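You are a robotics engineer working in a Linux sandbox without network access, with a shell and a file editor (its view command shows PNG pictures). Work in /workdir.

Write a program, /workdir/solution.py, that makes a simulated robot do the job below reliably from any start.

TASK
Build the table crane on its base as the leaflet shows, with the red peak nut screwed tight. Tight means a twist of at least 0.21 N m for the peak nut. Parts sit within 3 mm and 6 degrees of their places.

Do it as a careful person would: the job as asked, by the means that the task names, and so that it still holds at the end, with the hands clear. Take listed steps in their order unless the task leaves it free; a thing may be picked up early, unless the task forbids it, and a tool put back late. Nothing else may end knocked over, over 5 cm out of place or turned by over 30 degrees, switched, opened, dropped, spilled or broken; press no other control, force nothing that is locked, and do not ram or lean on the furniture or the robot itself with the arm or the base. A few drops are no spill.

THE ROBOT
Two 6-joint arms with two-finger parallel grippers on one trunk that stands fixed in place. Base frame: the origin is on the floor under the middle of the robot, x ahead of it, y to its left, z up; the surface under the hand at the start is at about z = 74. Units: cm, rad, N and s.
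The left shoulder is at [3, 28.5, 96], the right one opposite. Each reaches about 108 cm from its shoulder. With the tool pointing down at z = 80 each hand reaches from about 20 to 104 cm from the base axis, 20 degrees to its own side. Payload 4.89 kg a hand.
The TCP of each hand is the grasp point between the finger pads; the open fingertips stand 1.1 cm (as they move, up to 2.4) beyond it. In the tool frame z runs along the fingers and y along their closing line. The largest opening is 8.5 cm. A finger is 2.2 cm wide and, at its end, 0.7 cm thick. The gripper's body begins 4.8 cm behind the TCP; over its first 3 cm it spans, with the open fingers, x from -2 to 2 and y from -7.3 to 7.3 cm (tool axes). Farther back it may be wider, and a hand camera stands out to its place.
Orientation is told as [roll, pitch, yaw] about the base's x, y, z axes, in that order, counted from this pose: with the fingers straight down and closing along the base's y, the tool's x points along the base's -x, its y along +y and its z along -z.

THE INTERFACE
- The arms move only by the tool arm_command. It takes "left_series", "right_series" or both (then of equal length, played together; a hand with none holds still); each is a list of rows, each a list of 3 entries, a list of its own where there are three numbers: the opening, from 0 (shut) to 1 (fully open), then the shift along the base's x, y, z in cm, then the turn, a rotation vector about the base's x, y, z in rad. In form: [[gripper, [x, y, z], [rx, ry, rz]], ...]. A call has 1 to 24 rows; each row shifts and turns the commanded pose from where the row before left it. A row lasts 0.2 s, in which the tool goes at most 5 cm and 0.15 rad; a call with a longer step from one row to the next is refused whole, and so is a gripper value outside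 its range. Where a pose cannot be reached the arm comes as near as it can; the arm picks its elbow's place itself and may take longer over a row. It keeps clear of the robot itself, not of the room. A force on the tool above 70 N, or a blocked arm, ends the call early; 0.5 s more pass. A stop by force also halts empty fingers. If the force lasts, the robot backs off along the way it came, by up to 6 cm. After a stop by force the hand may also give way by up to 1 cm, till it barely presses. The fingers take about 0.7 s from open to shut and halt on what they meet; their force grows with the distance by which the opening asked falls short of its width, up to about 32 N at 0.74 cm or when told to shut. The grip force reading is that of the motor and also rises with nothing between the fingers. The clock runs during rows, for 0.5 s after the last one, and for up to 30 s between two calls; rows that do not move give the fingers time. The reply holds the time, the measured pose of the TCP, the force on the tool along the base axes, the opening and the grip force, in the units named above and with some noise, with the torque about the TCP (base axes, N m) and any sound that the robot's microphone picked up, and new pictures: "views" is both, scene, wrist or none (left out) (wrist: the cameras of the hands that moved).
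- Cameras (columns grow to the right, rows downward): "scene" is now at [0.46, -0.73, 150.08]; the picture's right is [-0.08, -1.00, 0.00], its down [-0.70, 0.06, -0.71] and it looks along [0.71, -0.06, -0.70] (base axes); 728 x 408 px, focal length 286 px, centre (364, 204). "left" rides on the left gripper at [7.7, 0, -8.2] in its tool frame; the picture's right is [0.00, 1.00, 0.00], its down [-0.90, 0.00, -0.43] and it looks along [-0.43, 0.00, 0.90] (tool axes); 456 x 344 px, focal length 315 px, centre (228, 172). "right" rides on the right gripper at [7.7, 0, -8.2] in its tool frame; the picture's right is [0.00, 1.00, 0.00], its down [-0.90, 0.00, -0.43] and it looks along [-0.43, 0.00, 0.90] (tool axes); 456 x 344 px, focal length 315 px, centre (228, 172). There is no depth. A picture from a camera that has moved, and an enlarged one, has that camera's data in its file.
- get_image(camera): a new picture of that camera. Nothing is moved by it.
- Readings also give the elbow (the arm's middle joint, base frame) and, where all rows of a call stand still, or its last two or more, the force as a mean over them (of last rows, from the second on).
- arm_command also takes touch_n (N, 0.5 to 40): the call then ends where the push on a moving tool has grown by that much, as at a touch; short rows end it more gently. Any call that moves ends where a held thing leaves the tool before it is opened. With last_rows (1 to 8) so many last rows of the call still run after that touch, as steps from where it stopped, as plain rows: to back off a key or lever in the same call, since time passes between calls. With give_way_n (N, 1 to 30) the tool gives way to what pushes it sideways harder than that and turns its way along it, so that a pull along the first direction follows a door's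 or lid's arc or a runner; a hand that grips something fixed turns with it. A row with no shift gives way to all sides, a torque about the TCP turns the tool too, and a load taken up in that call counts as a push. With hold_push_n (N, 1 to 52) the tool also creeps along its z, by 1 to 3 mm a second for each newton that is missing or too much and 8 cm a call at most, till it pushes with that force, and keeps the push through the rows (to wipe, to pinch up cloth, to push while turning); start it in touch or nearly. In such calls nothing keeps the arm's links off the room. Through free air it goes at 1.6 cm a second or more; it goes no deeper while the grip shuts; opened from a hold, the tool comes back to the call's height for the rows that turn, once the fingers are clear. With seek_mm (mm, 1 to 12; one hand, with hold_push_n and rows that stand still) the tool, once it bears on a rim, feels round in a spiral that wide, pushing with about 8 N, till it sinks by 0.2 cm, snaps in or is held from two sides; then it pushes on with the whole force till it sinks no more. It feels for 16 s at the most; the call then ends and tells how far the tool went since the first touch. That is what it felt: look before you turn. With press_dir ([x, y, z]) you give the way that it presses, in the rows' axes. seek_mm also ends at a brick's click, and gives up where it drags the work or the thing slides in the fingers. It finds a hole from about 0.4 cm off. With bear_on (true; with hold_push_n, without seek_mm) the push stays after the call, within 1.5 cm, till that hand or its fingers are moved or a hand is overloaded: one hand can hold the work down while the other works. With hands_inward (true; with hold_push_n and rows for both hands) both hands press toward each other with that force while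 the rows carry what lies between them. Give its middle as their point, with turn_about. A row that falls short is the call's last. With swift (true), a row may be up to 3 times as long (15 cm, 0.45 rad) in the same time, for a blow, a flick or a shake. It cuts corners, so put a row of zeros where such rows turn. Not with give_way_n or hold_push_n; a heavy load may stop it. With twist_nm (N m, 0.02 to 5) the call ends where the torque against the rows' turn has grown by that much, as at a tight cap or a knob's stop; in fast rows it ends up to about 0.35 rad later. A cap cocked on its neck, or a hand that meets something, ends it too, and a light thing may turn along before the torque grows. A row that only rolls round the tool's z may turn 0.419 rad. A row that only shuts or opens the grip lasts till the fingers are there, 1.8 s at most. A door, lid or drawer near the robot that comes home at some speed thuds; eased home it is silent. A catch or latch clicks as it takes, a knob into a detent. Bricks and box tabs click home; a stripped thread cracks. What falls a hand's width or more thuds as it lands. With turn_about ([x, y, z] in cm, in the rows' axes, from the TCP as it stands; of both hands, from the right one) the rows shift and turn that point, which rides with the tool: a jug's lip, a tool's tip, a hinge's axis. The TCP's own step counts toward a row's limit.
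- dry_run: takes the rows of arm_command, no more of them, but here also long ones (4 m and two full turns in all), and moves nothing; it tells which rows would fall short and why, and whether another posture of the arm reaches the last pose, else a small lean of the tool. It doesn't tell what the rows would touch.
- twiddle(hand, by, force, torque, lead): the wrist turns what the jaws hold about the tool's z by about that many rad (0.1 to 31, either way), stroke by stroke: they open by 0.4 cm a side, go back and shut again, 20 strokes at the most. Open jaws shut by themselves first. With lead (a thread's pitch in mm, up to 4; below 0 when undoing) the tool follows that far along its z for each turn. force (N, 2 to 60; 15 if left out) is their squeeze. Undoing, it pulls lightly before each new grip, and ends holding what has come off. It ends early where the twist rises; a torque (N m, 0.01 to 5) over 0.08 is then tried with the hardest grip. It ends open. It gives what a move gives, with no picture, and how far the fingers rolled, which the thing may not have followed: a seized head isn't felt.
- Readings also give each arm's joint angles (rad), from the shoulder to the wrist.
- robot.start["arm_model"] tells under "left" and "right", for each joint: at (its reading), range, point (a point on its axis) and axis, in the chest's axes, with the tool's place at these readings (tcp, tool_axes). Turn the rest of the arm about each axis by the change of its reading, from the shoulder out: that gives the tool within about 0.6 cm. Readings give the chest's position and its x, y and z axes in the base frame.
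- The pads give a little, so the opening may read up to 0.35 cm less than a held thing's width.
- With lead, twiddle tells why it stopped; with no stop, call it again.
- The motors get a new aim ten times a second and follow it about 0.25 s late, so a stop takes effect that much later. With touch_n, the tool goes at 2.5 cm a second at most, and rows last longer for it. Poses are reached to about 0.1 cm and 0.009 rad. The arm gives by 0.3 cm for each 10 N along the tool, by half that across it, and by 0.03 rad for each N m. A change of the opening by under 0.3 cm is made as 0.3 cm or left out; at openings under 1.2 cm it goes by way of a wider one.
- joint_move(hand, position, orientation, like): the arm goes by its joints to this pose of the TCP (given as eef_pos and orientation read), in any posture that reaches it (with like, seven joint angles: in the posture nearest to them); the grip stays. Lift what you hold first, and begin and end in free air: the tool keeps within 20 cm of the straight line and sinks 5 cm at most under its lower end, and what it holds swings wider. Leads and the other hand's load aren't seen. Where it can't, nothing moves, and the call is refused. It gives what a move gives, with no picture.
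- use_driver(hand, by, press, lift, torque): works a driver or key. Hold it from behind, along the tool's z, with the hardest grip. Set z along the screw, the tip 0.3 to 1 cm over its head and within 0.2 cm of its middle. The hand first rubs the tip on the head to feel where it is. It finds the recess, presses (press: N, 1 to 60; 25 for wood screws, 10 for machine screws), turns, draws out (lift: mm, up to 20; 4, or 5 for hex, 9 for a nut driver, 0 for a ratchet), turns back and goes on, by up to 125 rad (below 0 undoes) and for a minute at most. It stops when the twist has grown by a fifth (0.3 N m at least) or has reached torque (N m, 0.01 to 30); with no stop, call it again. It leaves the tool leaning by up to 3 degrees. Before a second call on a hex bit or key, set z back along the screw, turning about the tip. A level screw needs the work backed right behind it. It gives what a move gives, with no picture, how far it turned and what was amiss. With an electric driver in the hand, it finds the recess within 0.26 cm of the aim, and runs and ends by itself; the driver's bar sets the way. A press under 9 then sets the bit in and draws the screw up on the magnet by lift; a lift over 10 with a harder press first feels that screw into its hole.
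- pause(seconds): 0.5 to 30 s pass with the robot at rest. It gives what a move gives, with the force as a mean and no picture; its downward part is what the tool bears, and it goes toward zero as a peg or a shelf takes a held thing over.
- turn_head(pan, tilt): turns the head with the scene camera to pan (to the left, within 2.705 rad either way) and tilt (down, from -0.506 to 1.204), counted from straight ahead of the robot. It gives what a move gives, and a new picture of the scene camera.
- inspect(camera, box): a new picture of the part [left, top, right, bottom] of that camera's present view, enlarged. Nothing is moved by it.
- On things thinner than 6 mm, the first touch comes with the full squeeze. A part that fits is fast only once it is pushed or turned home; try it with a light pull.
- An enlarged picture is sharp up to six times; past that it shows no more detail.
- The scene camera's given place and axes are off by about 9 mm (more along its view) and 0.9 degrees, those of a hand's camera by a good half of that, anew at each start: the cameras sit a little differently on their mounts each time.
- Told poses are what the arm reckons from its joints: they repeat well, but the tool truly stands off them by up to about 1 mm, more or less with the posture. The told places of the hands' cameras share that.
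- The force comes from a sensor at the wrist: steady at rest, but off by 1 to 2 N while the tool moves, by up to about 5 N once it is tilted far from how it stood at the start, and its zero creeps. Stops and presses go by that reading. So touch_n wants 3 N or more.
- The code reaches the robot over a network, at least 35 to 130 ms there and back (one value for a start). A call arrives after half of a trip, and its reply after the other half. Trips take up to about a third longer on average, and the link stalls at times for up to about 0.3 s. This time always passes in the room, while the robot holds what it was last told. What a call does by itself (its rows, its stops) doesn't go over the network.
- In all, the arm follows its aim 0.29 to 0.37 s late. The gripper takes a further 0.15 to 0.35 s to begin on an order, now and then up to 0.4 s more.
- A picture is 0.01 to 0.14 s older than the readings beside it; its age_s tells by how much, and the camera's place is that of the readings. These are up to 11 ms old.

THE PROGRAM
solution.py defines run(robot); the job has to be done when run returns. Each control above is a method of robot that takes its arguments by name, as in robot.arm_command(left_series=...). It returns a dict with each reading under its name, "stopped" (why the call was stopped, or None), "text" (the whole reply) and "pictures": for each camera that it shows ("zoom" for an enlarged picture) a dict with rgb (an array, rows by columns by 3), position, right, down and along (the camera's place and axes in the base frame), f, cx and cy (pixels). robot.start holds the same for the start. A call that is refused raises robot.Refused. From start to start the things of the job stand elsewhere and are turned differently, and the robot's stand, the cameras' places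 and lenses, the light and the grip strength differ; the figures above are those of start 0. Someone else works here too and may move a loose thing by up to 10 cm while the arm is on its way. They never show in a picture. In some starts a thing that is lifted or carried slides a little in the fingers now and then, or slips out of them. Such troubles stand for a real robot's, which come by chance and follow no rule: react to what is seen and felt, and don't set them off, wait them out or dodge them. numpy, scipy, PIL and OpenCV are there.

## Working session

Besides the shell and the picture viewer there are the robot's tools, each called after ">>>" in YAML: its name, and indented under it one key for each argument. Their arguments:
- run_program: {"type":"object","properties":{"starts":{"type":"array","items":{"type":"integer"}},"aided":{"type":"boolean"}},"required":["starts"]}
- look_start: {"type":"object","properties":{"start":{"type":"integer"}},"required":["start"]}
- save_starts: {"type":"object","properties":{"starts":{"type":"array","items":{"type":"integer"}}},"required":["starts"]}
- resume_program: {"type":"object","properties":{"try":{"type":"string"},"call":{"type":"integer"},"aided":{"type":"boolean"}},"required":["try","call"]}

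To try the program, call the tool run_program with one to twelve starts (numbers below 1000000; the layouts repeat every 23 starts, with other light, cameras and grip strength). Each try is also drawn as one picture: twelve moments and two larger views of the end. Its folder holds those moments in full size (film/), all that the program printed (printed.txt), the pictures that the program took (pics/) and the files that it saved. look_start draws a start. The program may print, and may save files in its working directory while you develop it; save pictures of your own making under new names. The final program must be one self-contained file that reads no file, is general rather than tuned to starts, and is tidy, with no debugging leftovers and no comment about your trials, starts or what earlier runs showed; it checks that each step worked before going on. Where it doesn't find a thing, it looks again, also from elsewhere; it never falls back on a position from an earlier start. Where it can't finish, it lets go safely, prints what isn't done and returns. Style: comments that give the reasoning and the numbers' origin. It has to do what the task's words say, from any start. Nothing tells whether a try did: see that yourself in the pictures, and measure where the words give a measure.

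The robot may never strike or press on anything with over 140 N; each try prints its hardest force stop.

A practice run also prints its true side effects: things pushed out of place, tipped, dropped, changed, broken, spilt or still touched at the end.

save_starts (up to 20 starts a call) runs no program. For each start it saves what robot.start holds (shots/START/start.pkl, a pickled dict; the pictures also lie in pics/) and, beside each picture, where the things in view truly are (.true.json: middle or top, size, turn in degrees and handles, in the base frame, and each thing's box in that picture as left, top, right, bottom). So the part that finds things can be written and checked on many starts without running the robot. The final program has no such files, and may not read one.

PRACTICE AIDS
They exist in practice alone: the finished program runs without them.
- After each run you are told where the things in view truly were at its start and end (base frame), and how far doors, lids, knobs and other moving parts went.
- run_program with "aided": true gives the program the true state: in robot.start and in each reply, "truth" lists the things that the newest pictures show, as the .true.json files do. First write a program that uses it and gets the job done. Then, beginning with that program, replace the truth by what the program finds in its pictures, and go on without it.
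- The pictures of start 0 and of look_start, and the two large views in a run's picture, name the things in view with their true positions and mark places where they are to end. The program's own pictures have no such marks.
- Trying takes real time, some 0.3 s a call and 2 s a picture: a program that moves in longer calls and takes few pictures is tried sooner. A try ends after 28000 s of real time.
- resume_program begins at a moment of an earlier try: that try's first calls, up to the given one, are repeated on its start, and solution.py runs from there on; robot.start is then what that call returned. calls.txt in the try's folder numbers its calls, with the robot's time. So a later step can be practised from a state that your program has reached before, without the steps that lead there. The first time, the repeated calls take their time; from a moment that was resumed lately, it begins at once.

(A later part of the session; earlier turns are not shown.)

```bash
cd /workdir; cat src/a_head.py src/b_kit.py src/c_body.py
```

```text
"""Builds the table crane.

The hand cameras find the parts by fitting measured models of them to the
pictures.  A planner picks hand, grip and way for each part, and sets a part
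down for a new grip where one grip can't serve both ends.  Each part is looked
at before it is taken, in the hand above its place, and again once it is there.

Units are cm, rad and N.  A pose is a 4 x 4 matrix in the robot's base frame.
"""
import collections
import copy
import functools
import itertools
import math

import cv2
import numpy as np
from scipy.optimize import least_squares
from scipy.spatial import ConvexHull
from scipy.spatial.transform import Rotation

UP = np.array([0., 0., 1.])
DEG = math.pi / 180


def note(*a):
    pass


class Trouble(Exception):
    """A step went wrong; the text says how."""
    weight = 3    # how much of the patience with one step it uses up


class Changed(Trouble):
    """Something isn't where the plan has it."""
    weight = 1


class Dropped(Changed):
    def __init__(self, thing):
        super().__init__('the %s has left the fingers' % thing.shape.name)
        self.thing = thing


class Stuck(Trouble):
    """Trying again is unlikely to help."""
    weight = 15


def first(pair):
    return pair[0]


# ------------------------------------------------------------ rigid motions

def unit(v):
    v = np.asarray(v, float)
    return v / np.maximum(np.linalg.norm(v, axis=-1, keepdims=True), 1e-12)


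def length(v):
    return float(np.linalg.norm(v))


def turn(vector):
    """Rotation matrix of a rotation vector (or of a stack of them)."""
    return Rotation.from_rotvec(vector).as_matrix()


def turn_vector(R):
    return Rotation.from_matrix(R).as_rotvec()


def pose(p=(0, 0, 0), R=np.eye(3)):
    p, R = np.asarray(p, float), np.asarray(R, float)
    T = np.zeros(np.broadcast_shapes(p.shape[:-1], R.shape[:-2]) + (4, 4))
    T[..., :3, :3], T[..., :3, 3], T[..., 3, 3] = R, p, 1
    return T


def spin(angle):
    """Pose (or stack of poses) turned about z."""
    return pose(R=turn(np.multiply.outer(angle, UP)))


def inverse(T):
    R = np.swapaxes(T[..., :3, :3], -1, -2)
    return pose(-(R @ T[..., :3, 3:])[..., 0], R)


def apply(T, points):
    return np.asarray(points) @ np.swapaxes(T[..., :3, :3], -1, -2) + T[..., None, :3, 3]


def shifted(T, d):
    return pose(T[..., :3, 3] + d, T[..., :3, :3])


def turned_about(T, point, R):
    return pose(point) @ pose(R=R) @ pose(-np.asarray(point)) @ T


def apart(A, B):
    """Distance and angle between two poses."""
    return length(A[:3, 3] - B[:3, 3]), length(turn_vector(A[:3, :3].T @ B[:3, :3]))


def lean(T):
    """Angle between a pose's z axis and the vertical."""
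    return np.arccos(np.clip(T[..., 2, 2], -1, 1))


def swing(a, b):
    """The least rotation that takes the unit vector a to b."""
    axis = np.cross(a, b)
    if length(axis) < 1e-9:
        axis = np.cross(a, [.6, .8, 0])
    return turn(unit(axis) * math.acos(np.clip(np.dot(a, b), -1, 1)))


# ------------------------------------------------------------------ the kit

def outline(a, b, r, z):
    """Corners of a rectangle with half sides a, b and corner radius r, at height z."""
    if r >= max(a, b):
        t = (np.arange(24) + .5) * math.pi / 12
        xy = r * np.c_[np.cos(t), np.sin(t)]
    else:
        xy = []
        for k, (sx, sy) in enumerate([(1, 1), (-1, 1), (-1, -1), (1, -1)]):
            t = (k + np.linspace(0, 1, 4 if r else 1)) * math.pi / 2
            xy.append(np.c_[sx * (a - r) + r * np.cos(t), sy * (b - r) + r * np.sin(t)])
        xy = np.vstack(xy)
    return np.c_[xy, np.full(len(xy), float(z))]


def block(z0, z1, a, b, r=0.):
    return [(z0, a, b, r), (z1, a, b, r)]


def lathe(*rings):
    return [(z, r, r, r) for z, r in rings]


def spread(half, step):
    """Evenly spread values from -half to half, at most step apart."""
    return np.linspace(-half, half, int(math.ceil(2 * half / step - 1e-6)) + 1)


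def grid(*axes):
    return np.array(list(itertools.product(*axes)), float)


class Shape:
    """A kind of part: edges and colours for the cameras, solids and grips for the planner."""

    def __init__(self, name, turns, colour, step=.15):
        self.name, self.turns, self.colour, self.step = name, turns, colour, step
        # The motions that leave the part looking and fitting the same: so many turns about z.
        self.alike = spin(np.arange(turns) * 2 * math.pi / turns)
        self.round = turns > 4
        self.edges, self.pieces, self.hulls, self.prisms = [], [], [], []
        self.balls, self.faces = [], []

    def line(self, a, b, n1, n2, inner, weight=1.):
        """Sample points of an edge between two faces with the normals n1 and n2.  inner: how well it shows off the outline."""
        size = length(b - a)
        n = max(1, round(size / self.step))
        for t in (np.arange(n) + .5) / n:
            self.edges.append(np.r_[a + t * (b - a), (b - a) / size, n1, n2, inner, weight * size / n])

    def body(self, profile, at=(0, 0), colour=None, drawn=1., opaque=True):
        """A convex piece; profile lists (z, half x, half y, corner radius) from below.  drawn: how much its edges count."""
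        rings = [outline(a, b, r, z) + [*at, 0] for z, a, b, r in profile]
        sides = [unit(np.cross(np.roll(lo, -1, 0) - lo, hi - lo)) for lo, hi in zip(rings, rings[1:])]
        m = len(rings[0])
        if drawn:
            normals = [np.tile(-UP, (m, 1))] + sides + [np.tile(UP, (m, 1))]
            # A crease shows only by the light, and the less the flatter it is.
            for k, i in itertools.product(range(len(rings)), range(m)):
                n1, n2 = normals[k][i], normals[k + 1][i]
                self.line(rings[k][i], rings[k][(i + 1) % m], n1, n2, .6 * (1 - n1 @ n2), drawn)
                if k:
                    self.line(rings[k - 1][i], rings[k][i], sides[k - 1][i - 1], sides[k - 1][i], .6 * (m == 4), drawn)
        z0, z1 = profile[0][0], profile[-1][0]
        _, a, b, r = max(profile, key=lambda ring: ring[1])
        half, middle = np.array([a, b, (z1 - z0) / 2]), np.array([*at, (z0 + z1) / 2])
        self.prisms.append(np.r_[middle, half, r])
        # Balls that fill the piece stand for it while it is carried.
        size = np.clip(half.min(), .1, .7)
        for p in grid(*[spread(max(h - size, 0), 1.) for h in half]):
            if prism_distance(p, half, r) < -.6 * size:
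                self.balls.append(np.r_[middle + p, size + .1])
        corners = np.vstack(rings)
        self.pieces.append((corners, colour or self.colour))
        if opaque:
            self.hulls.append((np.unique(ConvexHull(corners).equations.round(5), axis=0), corners, colour or self.colour))
        return self

    def mark(self, ring, normal):
        """The edge of a hole or a mark in a flat face."""
        for p, q in zip(ring, np.roll(ring, -1, 0)):
            self.line(p, q, normal, normal, 1)
        return self

    def rim(self, z, a, b, r, at=(0, 0), normal=UP):
        return self.mark(outline(a, b, r, z) + [*at, 0], normal)

    def face(self, axis, middle, half, cost=0.):
        """A block (middle, half sizes) that the pads may take across the given axis."""
        self.faces.append((axis, np.array(middle, float), np.array(half, float), cost))
        return self

    def likest(self, T, other):
        """Of the poses that are alike to T, the one that is turned most like another."""
        poses = T @ self.alike
        return poses[(poses[:, :3, :3] * other[:3, :3]).sum((1, 2)).argmax()]

    def finish(self, weight_at, *downs, reversible=False):
        """downs: for each way in which the part can lie, its direction that then points down; the usual one first."""
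        self.edges, self.prisms, self.balls = np.reshape(self.edges, (-1, 14)), np.array(self.prisms), np.array(self.balls)
        corners = np.vstack([corners for corners, _ in self.pieces])
        self.corners = corners[ConvexHull(corners).vertices]
        self.middle = np.array(weight_at, float)
        self.radius = np.linalg.norm(self.corners - self.middle, axis=1).max()
        if reversible:
            self.alike = np.concatenate([self.alike, turned_about(self.alike, self.middle, turn([math.pi, 0, 0]))])
        # Quarter and half turns that leave about the same outline, so that a rough search can't tell them apart.
        low, high, self.lookalikes = corners.min(0), corners.max(0), [np.eye(4)]
        for R in Rotation.create_group('O').as_matrix():
            T = turned_about(np.eye(4), (low + high) / 2, R)
            new = all(apart(self.likest(T, other), other)[1] > .1 for other in self.lookalikes)
            if new and np.allclose(np.abs(R) @ (high - low), high - low, rtol=.2):
                self.lookalikes.append(T)
        self.grips = list_grips(self)
        self.rests = np.array([self.lowered(down) for down in unit(downs)])
        self.downs = -(self.rests[:, None] @ self.alike)[..., 2, :3]
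        return self

    def lowered(self, down):
        """The pose in which the part touches the plane z = 0, with this direction of it pointing down."""
        return pose((self.corners @ down).max() * UP, swing(down, -UP))

    def skin(self):
        """Points on the part's surface, about 0.25 cm apart."""
        points = []
        for *middle, a, b, c, r in self.prisms:
            cloud = grid(spread(a, .25), spread(b, .25), spread(c, .25))
            points.append(middle + cloud[np.abs(prism_distance(cloud, [a, b, c], r) + .08) < .13])
        return np.vstack(points)


def prism_distance(p, half, r):
    """Signed distance of points from an upright block with corner radius r, centred on 0."""
    q = np.abs(p) - half
    qx, qy, qz = q[..., 0] + r, q[..., 1] + r, q[..., 2]
    side = np.hypot(np.maximum(qx, 0), np.maximum(qy, 0)) + np.minimum(np.maximum(qx, qy), 0) - r
    return np.hypot(np.maximum(side, 0), np.maximum(qz, 0)) + np.minimum(np.maximum(side, qz), 0)


def make_kit():
    """The kit's parts, as measured in close-ups.  Each origin lies where the part bears on the one below."""
    x, y = np.eye(3)[:2]

    def spigot(z):
        return block(z, z + 1, 1.5, 1.5, .2) + [(z + 1.2, 1.3, 1.3, .1)]

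    base = Shape('base', 1, 'dark', .25).body(block(0, 1, 8, 6.5, .6))
    base.body(block(1, 1.6, 2.2, 2.2, .2), colour='orange').body(spigot(1.6), colour='orange')
    for at in grid((-5.8, 5.8), (-2.8, 2.8)):
        base.body(lathe((1, .3), (3.65, .3), (3.8, .2)), at, 'any')
    base.body(block(1, 1.01, 3.2, .15), (0, -6.2), 'yellow')
    base.face(0, (0, 0, 2.2), (1.5, 1.3, .4)).face(1, (0, 0, 2.2), (1.3, 1.5, .4)).finish((0, 0, .6), -UP)

    slab = Shape('slab', 2, 'stone').body(block(0, 1.6, 1.8, 4.5, .25))
    for at in ((0, -2.8), (0, 2.8)):
        slab.rim(0, .34, .34, .34, at, -UP).rim(1.6, .34, .34, .34, at)
    slab.face(0, (0, 0, .8), (1.8, 4.2, .8)).face(2, (0, 0, .8), (1.8, 4.2, .8), .5)
    slab.finish((0, 0, .8), -UP, x, y, reversible=True)

    mast = Shape('mast', 4, 'orange').body(block(0, 5.4, 2.2, 2.2, .2)).body(spigot(5.4)).rim(0, 1.55, 1.55, .2, normal=-UP)
    mast.face(0, (0, 0, 3.9), (2.2, 2, 1.5)).finish((0, 0, 3), -UP, x, UP)

    deck = Shape('deck', 1, 'black').body(block(0, 1.3, 2.2, 2.2, .2)).body(lathe((1.3, 2.68), (1.7, 2.68)))
    deck.body(block(1.8, 2.3, 2.2, 3.8, .1), (0, -1.6))
    deck.body(lathe((2.3, .4), (5.35, .4), (5.5, .3)), colour='any')
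    deck.body(lathe((2.3, .3), (3.7, .3), (3.8, .2)), (-1.4, 0), 'any')
    deck.body(block(2.3, 3.15, .7, .7, .15) + [(3.3, .55, .55, .1)], (0, -3.9))
    deck.face(0, (0, 0, 1.5), (2.68, .6, .2))
    deck.finish((0, -.5, 1.6), -UP, (.94, 0, -.33), (-.94, 0, -.33), (0, .94, -.33),
                (.86, 0, .51), (-.86, 0, .51), (0, .85, .53), (0, -.47, .88))

    jib = Shape('jib', 1, 'orange', .2).body(block(0, 2.2, 2.2, 1.5))
    jib.body(block(0, .4, 4.8, 1.8), (-7, 0)).body(block(.4, 1.2, 4, 1.8), (-7.8, 0))
    jib.body(block(0, 2.2, .2, 1.3), (15.9, 0)).body(block(0, 1, 1.5, 1.4), (17.5, 0))
    # The three chords are six-sided rods, which square bars match only roughly.
    for side, z in ((-1.1, .15), (1.1, .15), (0, 2.05)):
        jib.body(block(z - .15, z + .15, 6.75, .155), (8.95, side), drawn=.3)
    jib.body(block(0, 1.5, 6.75, .9), (8.95, 0), 'any', drawn=0, opaque=False)
    jib.rim(1.2, 1.55, 1.35, 0, (-5.7, 0)).rim(1.2, .65, 1.45, 0, (-8.95, 0)).rim(1.2, .65, 1.45, 0, (-10.75, 0))
    for at, top, r in ((0, 2.2, .45), (-1.4, 2.2, .34), (17.5, 1, .8)):
        jib.rim(top, r, r, r, (at, 0)).rim(0, r, r, r, (at, 0), -UP)
    jib.face(1, (0, 0, 1.1), (2.2, 1.5, 1.1)).finish((2, 0, .8), -UP, y, -y, UP)

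    nut = Shape('nut', 24, 'red', .1).body(lathe((0, .87), (.5, .87))).body(lathe((.5, 1.39), (1.6, 1.39)))
    nut.body(block(1.6, 3.6, .7, .7, .2), drawn=0, opaque=False)
    nut.body(lathe((3.6, 1), (3.8, 1), (4.4, .2))).rim(0, .45, .45, .45, normal=-UP)
    nut.face(1, (0, 0, 1.05), (.3, 1.39, .55)).finish((0, 0, 1.7), (.98, 0, .18), -UP)

    hook = Shape('hook', 24, 'yellow', .1).body(lathe((0, 1.2), (1.5, 1.2), (1.6, 1.1)))
    hook.body(lathe((-.9, .55), (-.7, .75), (0, .75))).body(lathe((-2.6, .11), (-.9, .11)), colour='any')
    hook.body(lathe((-3.8, .35), (-3.6, .55), (-2.8, .55), (-2.6, .35)))
    hook.body(lathe((-5, .5), (-3.8, .5)), colour='any', drawn=0, opaque=False)
    hook.face(1, (0, 0, .95), (.3, 1.2, .53)).finish((0, 0, .1), (.98, 0, -.17), UP)

    winch = Shape('winch', 2, 'blue', .1).body([(0, 1.4, 1.2, .1)] + block(.1, 1.2, 1.5, 1.3, .2))
    for side in (-1.15, 1.15):
        winch.body(block(1.2, 2.9, 1.1, .15) + [(3, 1.02, .07, 0)], (0, side))
    winch.body(block(1.3, 2.8, .7, 1), colour='any', drawn=0)
    winch.face(1, (0, 0, 2.1), (1.1, 1.3, .9)).face(0, (0, 0, .65), (1.5, 1.1, .55), .3)
    winch.finish((0, 0, 1.3), -UP, y, (.97, 0, .23), UP)

    cab = Shape('cab', 2, 'white', .1).body(block(0, 2.89, 1.5, 1.4, .25) + [(3, 1.39, 1.29, .14)])
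    cab.rim(0, .75, .75, .15, normal=-UP)
    for side in (1, -1):
        cab.mark(outline(1.03, .56, 0, 1.5 * side)[:, [2, 0, 1]] + 2.01 * UP, side * x)
        cab.mark(outline(1.13, .56, 0, 1.4 * side)[:, [0, 2, 1]] + 2.01 * UP, side * y)
    cab.face(0, (0, 0, 1.9), (1.5, 1.15, 1)).face(1, (0, 0, 1.9), (1.25, 1.4, 1)).finish((0, 0, 1.5), -UP, x, y, UP)

    weight = Shape('counterweight', 2, 'stone', .1)
    weight.body([(0, .52, 1.32, .05)] + block(.08, 2.92, .6, 1.4, .1) + [(3, .52, 1.32, .05)])
    weight.face(1, (0, 0, 2), (.5, 1.4, .9)).face(0, (0, 0, 2), (.6, 1.3, .9), .2)
    weight.finish((0, 0, 1.5), -UP, x, y, reversible=True)

    # The hook's stand is screwed to the table.
    stand = Shape('stand', 4, 'dark').body(block(0, 5.3, 2, 2, .4)).rim(5.3, .85, .85, .85).finish((0, 0, 2.65), -UP)
    # An A3 sheet, with a margin at its sides; it leans back by 16 degrees or a little more.
    leaflet = Shape('leaflet', 1, 'any').body(block(-1, 30, 1.5, 22.5), (1.5, 0), drawn=0).finish((1.5, 0, 15), -UP)
    return {s.name: s for s in (leaflet, base, mast, jib, deck, stand, slab, cab, winch, nut, hook, weight)}


# --------------------------------------------------------- the robot's body

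FULL_GAP = 8.53    # the gap that the fingers read when told to open fully
SLACK = .5         # room between each pad and the part as the fingers go round it
# Fingers straight down, closing along the base's y: the zero of the told orientations.
FINGERS_DOWN = np.diag([-1., 1., -1.])
CAMERA = np.array([7.7, 0, -8.2])    # in the tool frame


def fingertip(gap):
    """How far the tips stand beyond the TCP.  Each finger swings on a link of 5.7 cm."""
    return math.sqrt(5.7 ** 2 - (gap / 2 - .6) ** 2) - 3.28


def chain(a, b, radius, xs=(0,)):
    """Balls along a link from a to b, given as (y, z) in the tool frame."""
    steps = np.linspace(0, 1, int(math.dist(a, b) / (1.3 * radius)) + 2)
    return [(x, *(np.array(a) * (1 - t) + np.array(b) * t), radius) for t in steps for x in xs]


def pad_balls(gap):
    """Balls (x, y, z, radius) that fill both pads: 2.2 wide, 3.75 long, 0.7 thick at the end and 1 behind it."""
    y, tip = gap / 2, fingertip(gap)
    one = np.array(chain((y + .37, tip - .33), (y + .37, tip - .6), .37, (-.77, -.26, .26, .77))
                   + chain((y + .52, tip - 1.1), (y + .55, tip - 3.5), .52, (-.62, 0, .62)))
    return np.vstack([one, one * [1, -1, 1, 1]])


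def gripper_balls(gap):
    """Balls that fill the rest of the gripper, measured in side views of it."""
    y, tip = gap / 2, fingertip(gap)
    knuckle, corner = (y + .65, tip - 4.3), (y + 2.4, tip - 4.8)
    elbow = (5.4 + .11 * gap, -6.1 - .28 * gap)
    one = np.array(chain(knuckle, (1.3, -7.6), .65, (-1.3, 0, 1.3)) + chain(knuckle, corner, .7, (-.7, .7))
                   + chain(corner, elbow, .8, (-1, 0, 1)) + chain(elbow, (3, -8.3), .9))
    palm = [(x, y, -5.9, 1.15) for x in (-.9, .9) for y in (-1.5, 0, 1.5)] + [(0, -2, -8, 2.2), (0, 2, -8, 2.2)]
    barrel = [(2.3 * math.cos(t), 2.3 * math.sin(t), -11, 1.6) for t in np.arange(8) * math.pi / 4]
    barrel += [(0, 0, z, 4.2) for z in (-14, -17, -20)]
    cameras = [(8.3, 0, -9.5, 2.1), (5.5, 0, -11.3, 1.2)] + [(-4.3, y, z, 1.4) for y in (-.8, .8) for z in (-9, -11)]
    return np.vstack([one, one * [1, -1, 1, 1], palm, barrel, cameras])


class Grip:
    """A way to hold a part: the tool's pose in the part's frame."""

    def __init__(self, tool, width, cost):
        self.tool, self.width, self.cost = tool, width, cost
        self.pitch = math.acos(np.clip(-tool[2, 2], -1, 1))
        self.open = width + 2 * SLACK


def list_grips(shape):
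    """Grips on each pair of faces, from all sides and at several depths."""
    grips = []
    for axis, middle, half, cost in shape.faces:
        width, tip = 2 * half[axis], fingertip(2 * half[axis])
        spots = middle + grid(*[[0] if k == axis else spread(half[k] - .05, .12) for k in range(3)])
        # A good grip has 3.5 cm^2 of the face under the pads, or all of a smaller one.
        size = 4 * np.prod(half) / half[axis]
        enough = min(3.5 / size, 1)
        balls = np.vstack([pad_balls(width + 2 * SLACK), gripper_balls(width)])
        start = -UP if axis < 2 else np.array([1., 0, 0])
        # A half turn of the part stands in for a half turn of the hand.
        signs = (1,) if shape.turns > 1 and axis < 2 else (1, -1)
        for sign, angle in itertools.product(signs, np.arange(-170, 181, 10) * DEG):
            y = sign * np.eye(3)[axis]
            z = turn(angle * y) @ start
            R = np.c_[np.cross(y, z), y, z]
            # The small round parts need the pads off centre, to keep their corners off the table when tilted.
            slides = (0, -.35, .35) if shape.round and 25 * DEG < abs(angle) < 65 * DEG else (0,)
            for depth, slide in itertools.product((1.3, .9, .55, .25, 0, -.3), slides):
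                tool = pose(middle + R @ [slide, 0, depth - tip], R)
                local = apply(inverse(tool), spots)
                under = (np.abs(local[:, 0]) < 1.1) & (local[:, 2] < tip) & (local[:, 2] > tip - 3.75)
                share = min(under.mean() / enough, 1)
                if share < (.7 if size < 1.3 else .37):
                    continue
                points = apply(tool, balls[:, :3])
                if min((prism_distance(points - p[:3], p[3:6], p[6]) - balls[:, 3]).min() for p in shape.prisms) > .25:
                    # Seen along its axis, a round part doesn't show how it leans in the fingers.
                    blind = shape.round and abs(unit(apply(tool, [CAMERA])[0] - middle)[2]) > .9
                    grips.append(Grip(tool, width, cost + 1 - share + .05 * abs(depth - .9) + .1 * abs(slide) + .6 * blind))
    return grips


class Arm:
    """The arm's links, from the robot's own model.  The elbow stays up and the wrist points outward."""

    def __init__(self, start, side):
        model, chest = start['arm_model'][side], np.array(start['chest position'])
        root, shoulder, _, elbow, wrist1, wrist2, wrist3 = np.array(model['point']) + chest
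        across = np.array(model['axis'][1])
        self.root = root
        self.offsets = [(p - root) @ across for p in (shoulder, elbow, wrist2)]
        self.upper = length(np.cross(elbow - shoulder, across))
        self.fore = length(np.cross(wrist1 - elbow, across))
        z = np.array(model['tool_axes'][2])
        self.wrist = length(np.cross(wrist3 - wrist2, z))
        self.hand = (np.array(model['tcp']) + chest - wrist2) @ z
        self.roll_limit = model['range'][6][1] - .08

    def frame(self, p, z):
        """For tools at p pointing along z: the wrist's centre, the arm plane's normal, the wrist link's direction."""
        centre = p - self.hand * z
        d = centre - self.root
        far = np.maximum(np.hypot(d[:, 0], d[:, 1]), 20)
        heading = np.arctan2(d[:, 1], d[:, 0]) - np.arcsin(self.offsets[2] / far)
        across = np.c_[-np.sin(heading), np.cos(heading), 0 * heading]
        return centre, across, unit(np.cross(z, across))

    def rolls(self, T):
        """The last joint's angle: zero with the camera on the robot's side."""
        link = self.frame(T[:, :3, 3], T[:, :3, 2])[2]
        return np.arctan2((link * T[:, :3, 1]).sum(1), -(link * T[:, :3, 0]).sum(1))

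    def tools(self, p, z, roll):
        link = self.frame(p, z)[2]
        side = np.cross(link, z)
        c, s = np.cos(roll)[:, None], np.sin(roll)[:, None]
        return pose(p, np.stack([s * side - c * link, c * side + s * link, z], 2))

    def spare(self, T):
        """How much farther the arm could stretch; negative also where the wrist can't take the pose."""
        centre, across, link = self.frame(T[:, :3, 3], T[:, :3, 2])
        span = np.linalg.norm(centre - self.wrist * link - self.offsets[2] * across - self.root, axis=1)
        # Within 30 degrees of the plane's normal the wrist swings wildly for small turns of the tool.
        wrist_ok = (np.abs((T[:, :3, 2] * across).sum(1)) < .87) & (np.abs(self.rolls(T)) < self.roll_limit)
        return np.where(wrist_ok & (span > 25), self.upper + self.fore - span, -1.)

    def balls(self, T):
        """Centres (poses x balls x 3) and radii of balls that cover the arm from the elbow to the wrist."""
        centre, across, link = self.frame(T[:, :3, 3], T[:, :3, 2])
        second = centre - self.wrist * link
        first = second + (self.offsets[1] - self.offsets[2]) * across
        shoulder = self.root + self.offsets[1] * across
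        span = np.linalg.norm(first - shoulder, axis=1, keepdims=True)
        out = (first - shoulder) / span
        along = np.minimum((span ** 2 + self.upper ** 2 - self.fore ** 2) / (2 * span), self.upper)
        elbow = shoulder + along * out + np.sqrt(self.upper ** 2 - along ** 2) * np.cross(out, across)
        inward = unit(second - first)
        centres = [centre, centre - 2.5 * T[:, :3, 2], centre - 5 * link, second, second - 2.5 * link,
                   first - 2.5 * inward, first + 4 * inward, first + 8 * inward]
        centres += [first + t * (elbow - first) for t in np.linspace(0, 1, 10)]
        return np.stack(centres, 1), np.r_[np.full(8, 4.8), np.linspace(4.8, 5.5, 9), 7.5]
```

```bash
cd /workdir; cat src/d_world.py src/e_hand.py
```

```text
# ------------------------------------------------- the table and what is on it

class Step:
    """One part of the crane: its kind, the earlier part that takes it, and its place in that part's frame."""

    def __init__(self, name, on, at, depth, push):
        self.name, self.on, self.at = name, on, np.array(at, float)
        self.depth = depth    # how far it slides from the first possible touch to its seat
        self.push = push      # the force to seat it with; none beside the tower's axis, where 1 N would tip the tower


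# The leaflet's order.  The base is part 0; its x runs along the jib, its FRONT stripe is at -y.
# Winch, cab and hook share one picture.  The hook comes last of them, as it needs the others' weight to balance it.
STEPS = [Step('slab', 0, (5.8, 0, 1), 2.8, 12), Step('slab', 0, (-5.8, 0, 1), 2.8, 12),
         Step('slab', 0, (5.8, 0, 2.6), 1.2, 12), Step('slab', 0, (-5.8, 0, 2.6), 1.2, 12),
         Step('mast', 0, (0, 0, 1.6), 1.2, 12), Step('mast', 5, (0, 0, 5.4), 1.2, 10), Step('mast', 6, (0, 0, 5.4), 1.2, 10),
         Step('deck', 7, (0, 0, 5.4), 1.2, 10), Step('jib', 8, (0, 0, 2.3), 3.2, 8), Step('nut', 9, (0, 0, 2.2), 1, 3),
         Step('winch', 9, (-5.7, 0, .4), .8, 0), Step('cab', 8, (0, -3.9, 2.3), 1, 0), Step('hook', 9, (17.5, 0, 1), 5, 0),
         Step('counterweight', 9, (-8.95, 0, .4), .8, 0), Step('counterweight', 9, (-10.75, 0, .4), .8, 0)]
COUNTS = collections.Counter(['base', 'stand'] + [step.name for step in STEPS])
JIB, NUT = 9, 10    # their numbers in the crane
SEATED = .35        # under half of the shallowest fit's depth
THREAD = .75        # the nut meets its thread this far above its seat


def heading(T):
    return math.atan2(T[1, 0], T[0, 0])


def upright(T, z=None):
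    """A pose without its lean; at another height, if one is given."""
    return shifted(spin(heading(T)), np.r_[T[:2, 3], T[2, 3] if z is None else z])


def seat(step, below):
    """A step's pose on the part below: upright, whatever that part's slight lean."""
    return shifted(spin(heading(below)), apply(below, step.at[None])[0])


def last_turn(shape):
    """The number of the last step that could want a part of this kind."""
    return max(number for number, step in enumerate(STEPS, 1) if step.name == shape.name)


class Thing:
    """One part, where it is believed to be."""

    def __init__(self, shape, T, resting=True):
        self.shape, self.pose = shape, T
        self.resting = resting    # it lies flat on the table or in its place, as against leaning on something
        self.vague = False        # its pose is a guess, or a proper grip on it keeps failing

    @property
    def bottom(self):
        return apply(self.pose, self.shape.corners)[:, 2].min()

    @property
    def middle(self):
        return apply(self.pose, self.shape.middle[None])[0]

    @property
    def balls(self):
        return apply(self.pose, self.shape.balls[:, :3])[None], self.shape.balls[:, 3]


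class World:
    def __init__(self, table):
        self.table = table
        self.kit = make_kit()
        self.things = []
        self.crane = []                  # the base and the parts built on it, in order
        self.spots = np.zeros((0, 2))    # places on the table where a part may be set down

    def all(self, name):
        return [t for t in self.things if t.shape.name == name]

    def loose(self, name=None):
        return [t for t in self.things if t.shape.grips and t not in self.crane and name in (None, t.shape.name)]

    def others(self, *things):
        return [t for t in self.things if t not in things]

    def foreseen(self, base=None):
        """The whole crane as it will stand; on the base where it is, or on one at another pose."""
        parts = list(self.crane) if base is None else [Thing(self.kit['base'], base)]
        for step in STEPS[len(parts) - 1:]:
            parts.append(Thing(self.kit[step.name], seat(step, parts[step.on].pose)))
        return parts

    @property
    def step(self):
        """The step that comes next; None once all are done."""
        return STEPS[len(self.crane) - 1] if 0 < len(self.crane) <= len(STEPS) else None

    @property
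    def place(self):
        return seat(self.step, self.crane[self.step.on].pose)

    def sits(self, shape, T):
        """Whether a part at T is the next step's and sits in its place."""
        T, place = shape.likest(T, self.place), self.place
        aside, height = length(T[:2, 3] - place[:2, 3]), T[2, 3] - place[2, 3]
        askew = lean(T) if shape.round else apart(T, place)[1]
        return shape.name == self.step.name and askew < 5 * DEG and aside < SEATED and -SEATED < height < SEATED + THREAD * (shape.name == 'nut')

    def adopt(self, thing):
        """Counts a part as built in, if it sits in the next step's place.  Gives whether it does."""
        if not self.sits(thing.shape, thing.pose):
            return False
        name, T = thing.shape.name, thing.shape.likest(thing.pose, self.place)
        # The jib hangs a little askew until the nut is tight; the other parts sit level.
        thing.pose = T if name == 'jib' else upright(T, None if name == 'nut' else self.place[2, 3])
        thing.resting = True
        self.crane.append(thing)
        return True

    def lay(self, shape, T):
        """A loose part at T.  If that is about one of its rests on the table, it is set right on the table."""
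        T = shape.likest(T, np.eye(4))
        # A round part's rests are listed for its x side.
        thing = Thing(shape, T @ spin(math.atan2(-T[2, 1], -T[2, 0])) if shape.round else T)
        down = min(shape.downs.reshape(-1, 3) @ thing.pose[:3, :3].T, key=lambda down: down[2])
        thing.resting = down[2] < -math.cos(5 * DEG) and abs(thing.bottom - self.table) < .35
        if thing.resting:
            thing.pose = turned_about(thing.pose, thing.middle, swing(down, -UP))
            thing.pose = shifted(thing.pose, (self.table - thing.bottom) * UP)
        return thing

    def awkward(self):
        """The loose parts that lean or lie on something, or are where the crane is to stand; the topmost first."""
        crane = self.foreseen()
        things = [t for t in self.loose() if t.vague or not t.resting or self.part_room(t, crane[:last_turn(t.shape) + 1]) < .3]
        return sorted(things, key=lambda t: -t.bottom - .5 * t.middle[2])

    def shift(self, thing, T):
        """Gives a thing a new pose, and takes along what is built on it."""
        change, thing.pose = T @ inverse(thing.pose), T
        for step, part in zip(STEPS, self.crane[1:]):
            if self.crane[step.on] is thing:
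                self.shift(part, change @ part.pose)

    def room(self, points, radii, things, floor=0.):
        """For each set of balls (sets x balls x 3), its least distance, up to 3 cm, from the things and from a floor over the table."""
        # The table's height is known best of all, so room above it counts double.
        room = np.minimum(2 * (points[..., 2] - radii - self.table - np.reshape(floor, (-1, 1))) - .15, 3)
        for thing in things:
            near = np.linalg.norm(points - thing.middle, axis=-1) < thing.shape.radius + radii + 3
            if near.any():
                prisms = thing.shape.prisms
                local = apply(inverse(thing.pose), points[near])[:, None] - prisms[:, :3]
                distance = prism_distance(local, prisms[:, 3:6], prisms[:, 6]).min(1)
                room[near] = np.minimum(room[near], distance - np.broadcast_to(radii, near.shape)[near])
        return room.min(-1)

    def part_room(self, thing, things):
        return self.room(*thing.balls, things, -9)[0]

    def hand_room(self, arm, tools, gap, things, load=None, floor=0.):
        """The least room round the arm and its load (balls in the tool frame) for each tool pose."""
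        if len(tools) > 200:
            return np.concatenate([self.hand_room(arm, tools[k:k + 200], gap, things, load, np.resize(floor, len(tools))[k:k + 200])
                                   for k in range(0, len(tools), 200)])
        # The farther from the pads, the less exact the model; the balls grow by that doubt.
        balls = [pad_balls(gap), gripper_balls(gap) + [0, 0, 0, .25]]
        balls = np.vstack(balls if load is None else balls + [load])
        centres, radii = arm.balls(tools)
        points = np.concatenate([apply(tools, balls[:, :3]), centres], 1)
        return self.room(points, np.r_[balls[:, 3], radii + .7], things, floor)

    def blocks_view(self, tools, things):
        """For each tool pose, whether something stands between the hand's camera and the pads."""
        sight_line = np.linspace(CAMERA, [2, 0, 0], 9)
        return self.room(apply(tools, sight_line), np.full(9, .3), things) < .5


def carried(shape, tool_in_part):
    """The balls of a held part, in the tool frame."""
    return np.c_[apply(inverse(tool_in_part), shape.balls[:, :3]), shape.balls[:, 3]]


# ------------------------------------------------------------------- a hand

ROW_CM, ROW_RAD = 4.6, .138    # a little under what a row may do
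EMPTY = .4                     # fingers that read less than this hold nothing


def line(A, B):
    """Poses from A to B, finely spaced, along a straight line and about one axis."""
    distance, angle = apart(A, B)
    t = np.linspace(0, 1, int(max(distance / .5, angle / .015)) + 2)[:, None]
    R = turn(t * turn_vector(B[:3, :3] @ A[:3, :3].T)) @ A[:3, :3]
    return pose(A[:3, 3] * (1 - t) + B[:3, 3] * t, R)


def row_poses(leg, slow=1.):
    """Picks the rows' ends from finely spaced poses.  The first and last row are short: the arm lags and would cut corners."""
    turns = np.linalg.norm(turn_vector(leg[1:, :3, :3] @ np.swapaxes(leg[:-1, :3, :3], 1, 2)), axis=1)
    shifts = np.linalg.norm(np.diff(leg[:, :3, 3], axis=0), axis=1)
    clock = np.r_[0, np.cumsum(np.maximum(shifts / ROW_CM, turns / ROW_RAD) * slow + 1e-9)]
    if clock[-1] < .35:
        return leg[-1:]
    shares = np.r_[.35, np.ones(max(0, math.ceil(clock[-1] - .7))), .35]
    poses = []
    for at in np.interp(np.cumsum(shares) / shares.sum() * clock[-1], clock, np.arange(len(leg))):
        i = min(int(at), len(leg) - 2)
        A, B, t = leg[i], leg[i + 1], at - i
        poses.append(pose(A[:3, 3] * (1 - t) + B[:3, 3] * t, turn(t * turn_vector(B[:3, :3] @ A[:3, :3].T)) @ A[:3, :3]))
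    return np.array(poses)


class Hand:
    def __init__(self, robot, side):
        self.robot, self.side = robot, side
        self.arm = Arm(robot.start, side)
        # Where it waits: beside its shoulder, high up, out of the other arm's way.
        self.rest = self.arm.tools(np.array([[42, 48 if side == 'left' else -48, 108.]]), -UP[None], np.zeros(1))[0]
        self.opening = 1.
        self.holds = None    # the part in the fingers
        self.grip = None     # the tool's pose in that part's frame
        self.width = 0.      # the part's width between the pads
        self.origin = None   # the tool pose at which the part was taken
        self.offset = np.zeros(3)    # from its told position to the true one
        self.read(robot.start)
        picture = robot.start['pictures'][side]
        # Pixel centres lie half a pixel off the told coordinates.
        self.lens = picture['f'], np.array([picture['cx'], picture['cy']]) - .5, np.array(picture['rgb'].shape[1::-1])
        axes = Rotation.from_matrix(np.array([picture[k] for k in ('right', 'down', 'along')]).T).as_matrix()
        self.mount = inverse(self.tool) @ pose(picture['position'], axes)
        self.white = np.full(3, 150, np.float32)    # what the table's green last made of white

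    def look(self):
        rgb = self.robot.get_image(camera=self.side)['pictures'][self.side]['rgb']
        return View(self, self.tool, self.gap).expose(rgb)

    def read(self, reply):
        R = Rotation.from_euler('xyz', reply[self.side + '_orientation']).as_matrix()
        self.tool = pose(reply[self.side + '_eef_pos'] + self.offset, R @ FINGERS_DOWN)
        self.gap = reply[self.side + '_finger_gap']
        self.force = np.array(reply[self.side + '_wrist_force'])
        if self.holds:
            self.holds.pose = self.tool @ inverse(self.grip)
        return reply

    def rows(self, rows, **options):
        """Runs rows of (shift, turn); tells why they were stopped, if they were."""
        series = [[self.opening, [float(x) for x in shift], [float(x) for x in angle]] for shift, angle in rows]
        reply = self.read(self.robot.arm_command(**{self.side + '_series': series}, **options))
        if self.holds and (self.gap < EMPTY or 'left the tool' in (reply['stopped'] or '')):
            thing, self.holds = self.holds, None
            raise Dropped(thing)
        return reply['stopped']

    def follow(self, legs, slow=1., **options):
        """Moves along the legs.  A row of rest at the end lets the arm settle on its aim."""
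        poses = np.concatenate([row_poses(leg, slow) for leg in legs] + [legs[-1][-1:]])
        before = np.concatenate([legs[0][:1], poses[:-1]])
        rows = list(zip(poses[:, :3, 3] - before[:, :3, 3],
                        turn_vector(poses[:, :3, :3] @ np.swapaxes(before[:, :3, :3], 1, 2))))
        for part in np.array_split(np.arange(len(rows)), math.ceil(len(rows) / 24)):
            stopped = self.rows([rows[i] for i in part], **options)
            if stopped:
                return stopped
        return None

    def straight(self, T, slow=1., **options):
        return self.follow([line(self.tool, T)], slow, **options)

    @property
    def load(self):
        return carried(self.holds.shape, self.grip) if self.holds else None

    def set_gap(self, gap):
        """Sets the fingers and waits for them.  A gap of 0 grips with full force."""
        self.opening = min(gap / FULL_GAP, 1.)
        self.rows([(np.zeros(3), np.zeros(3))])
```

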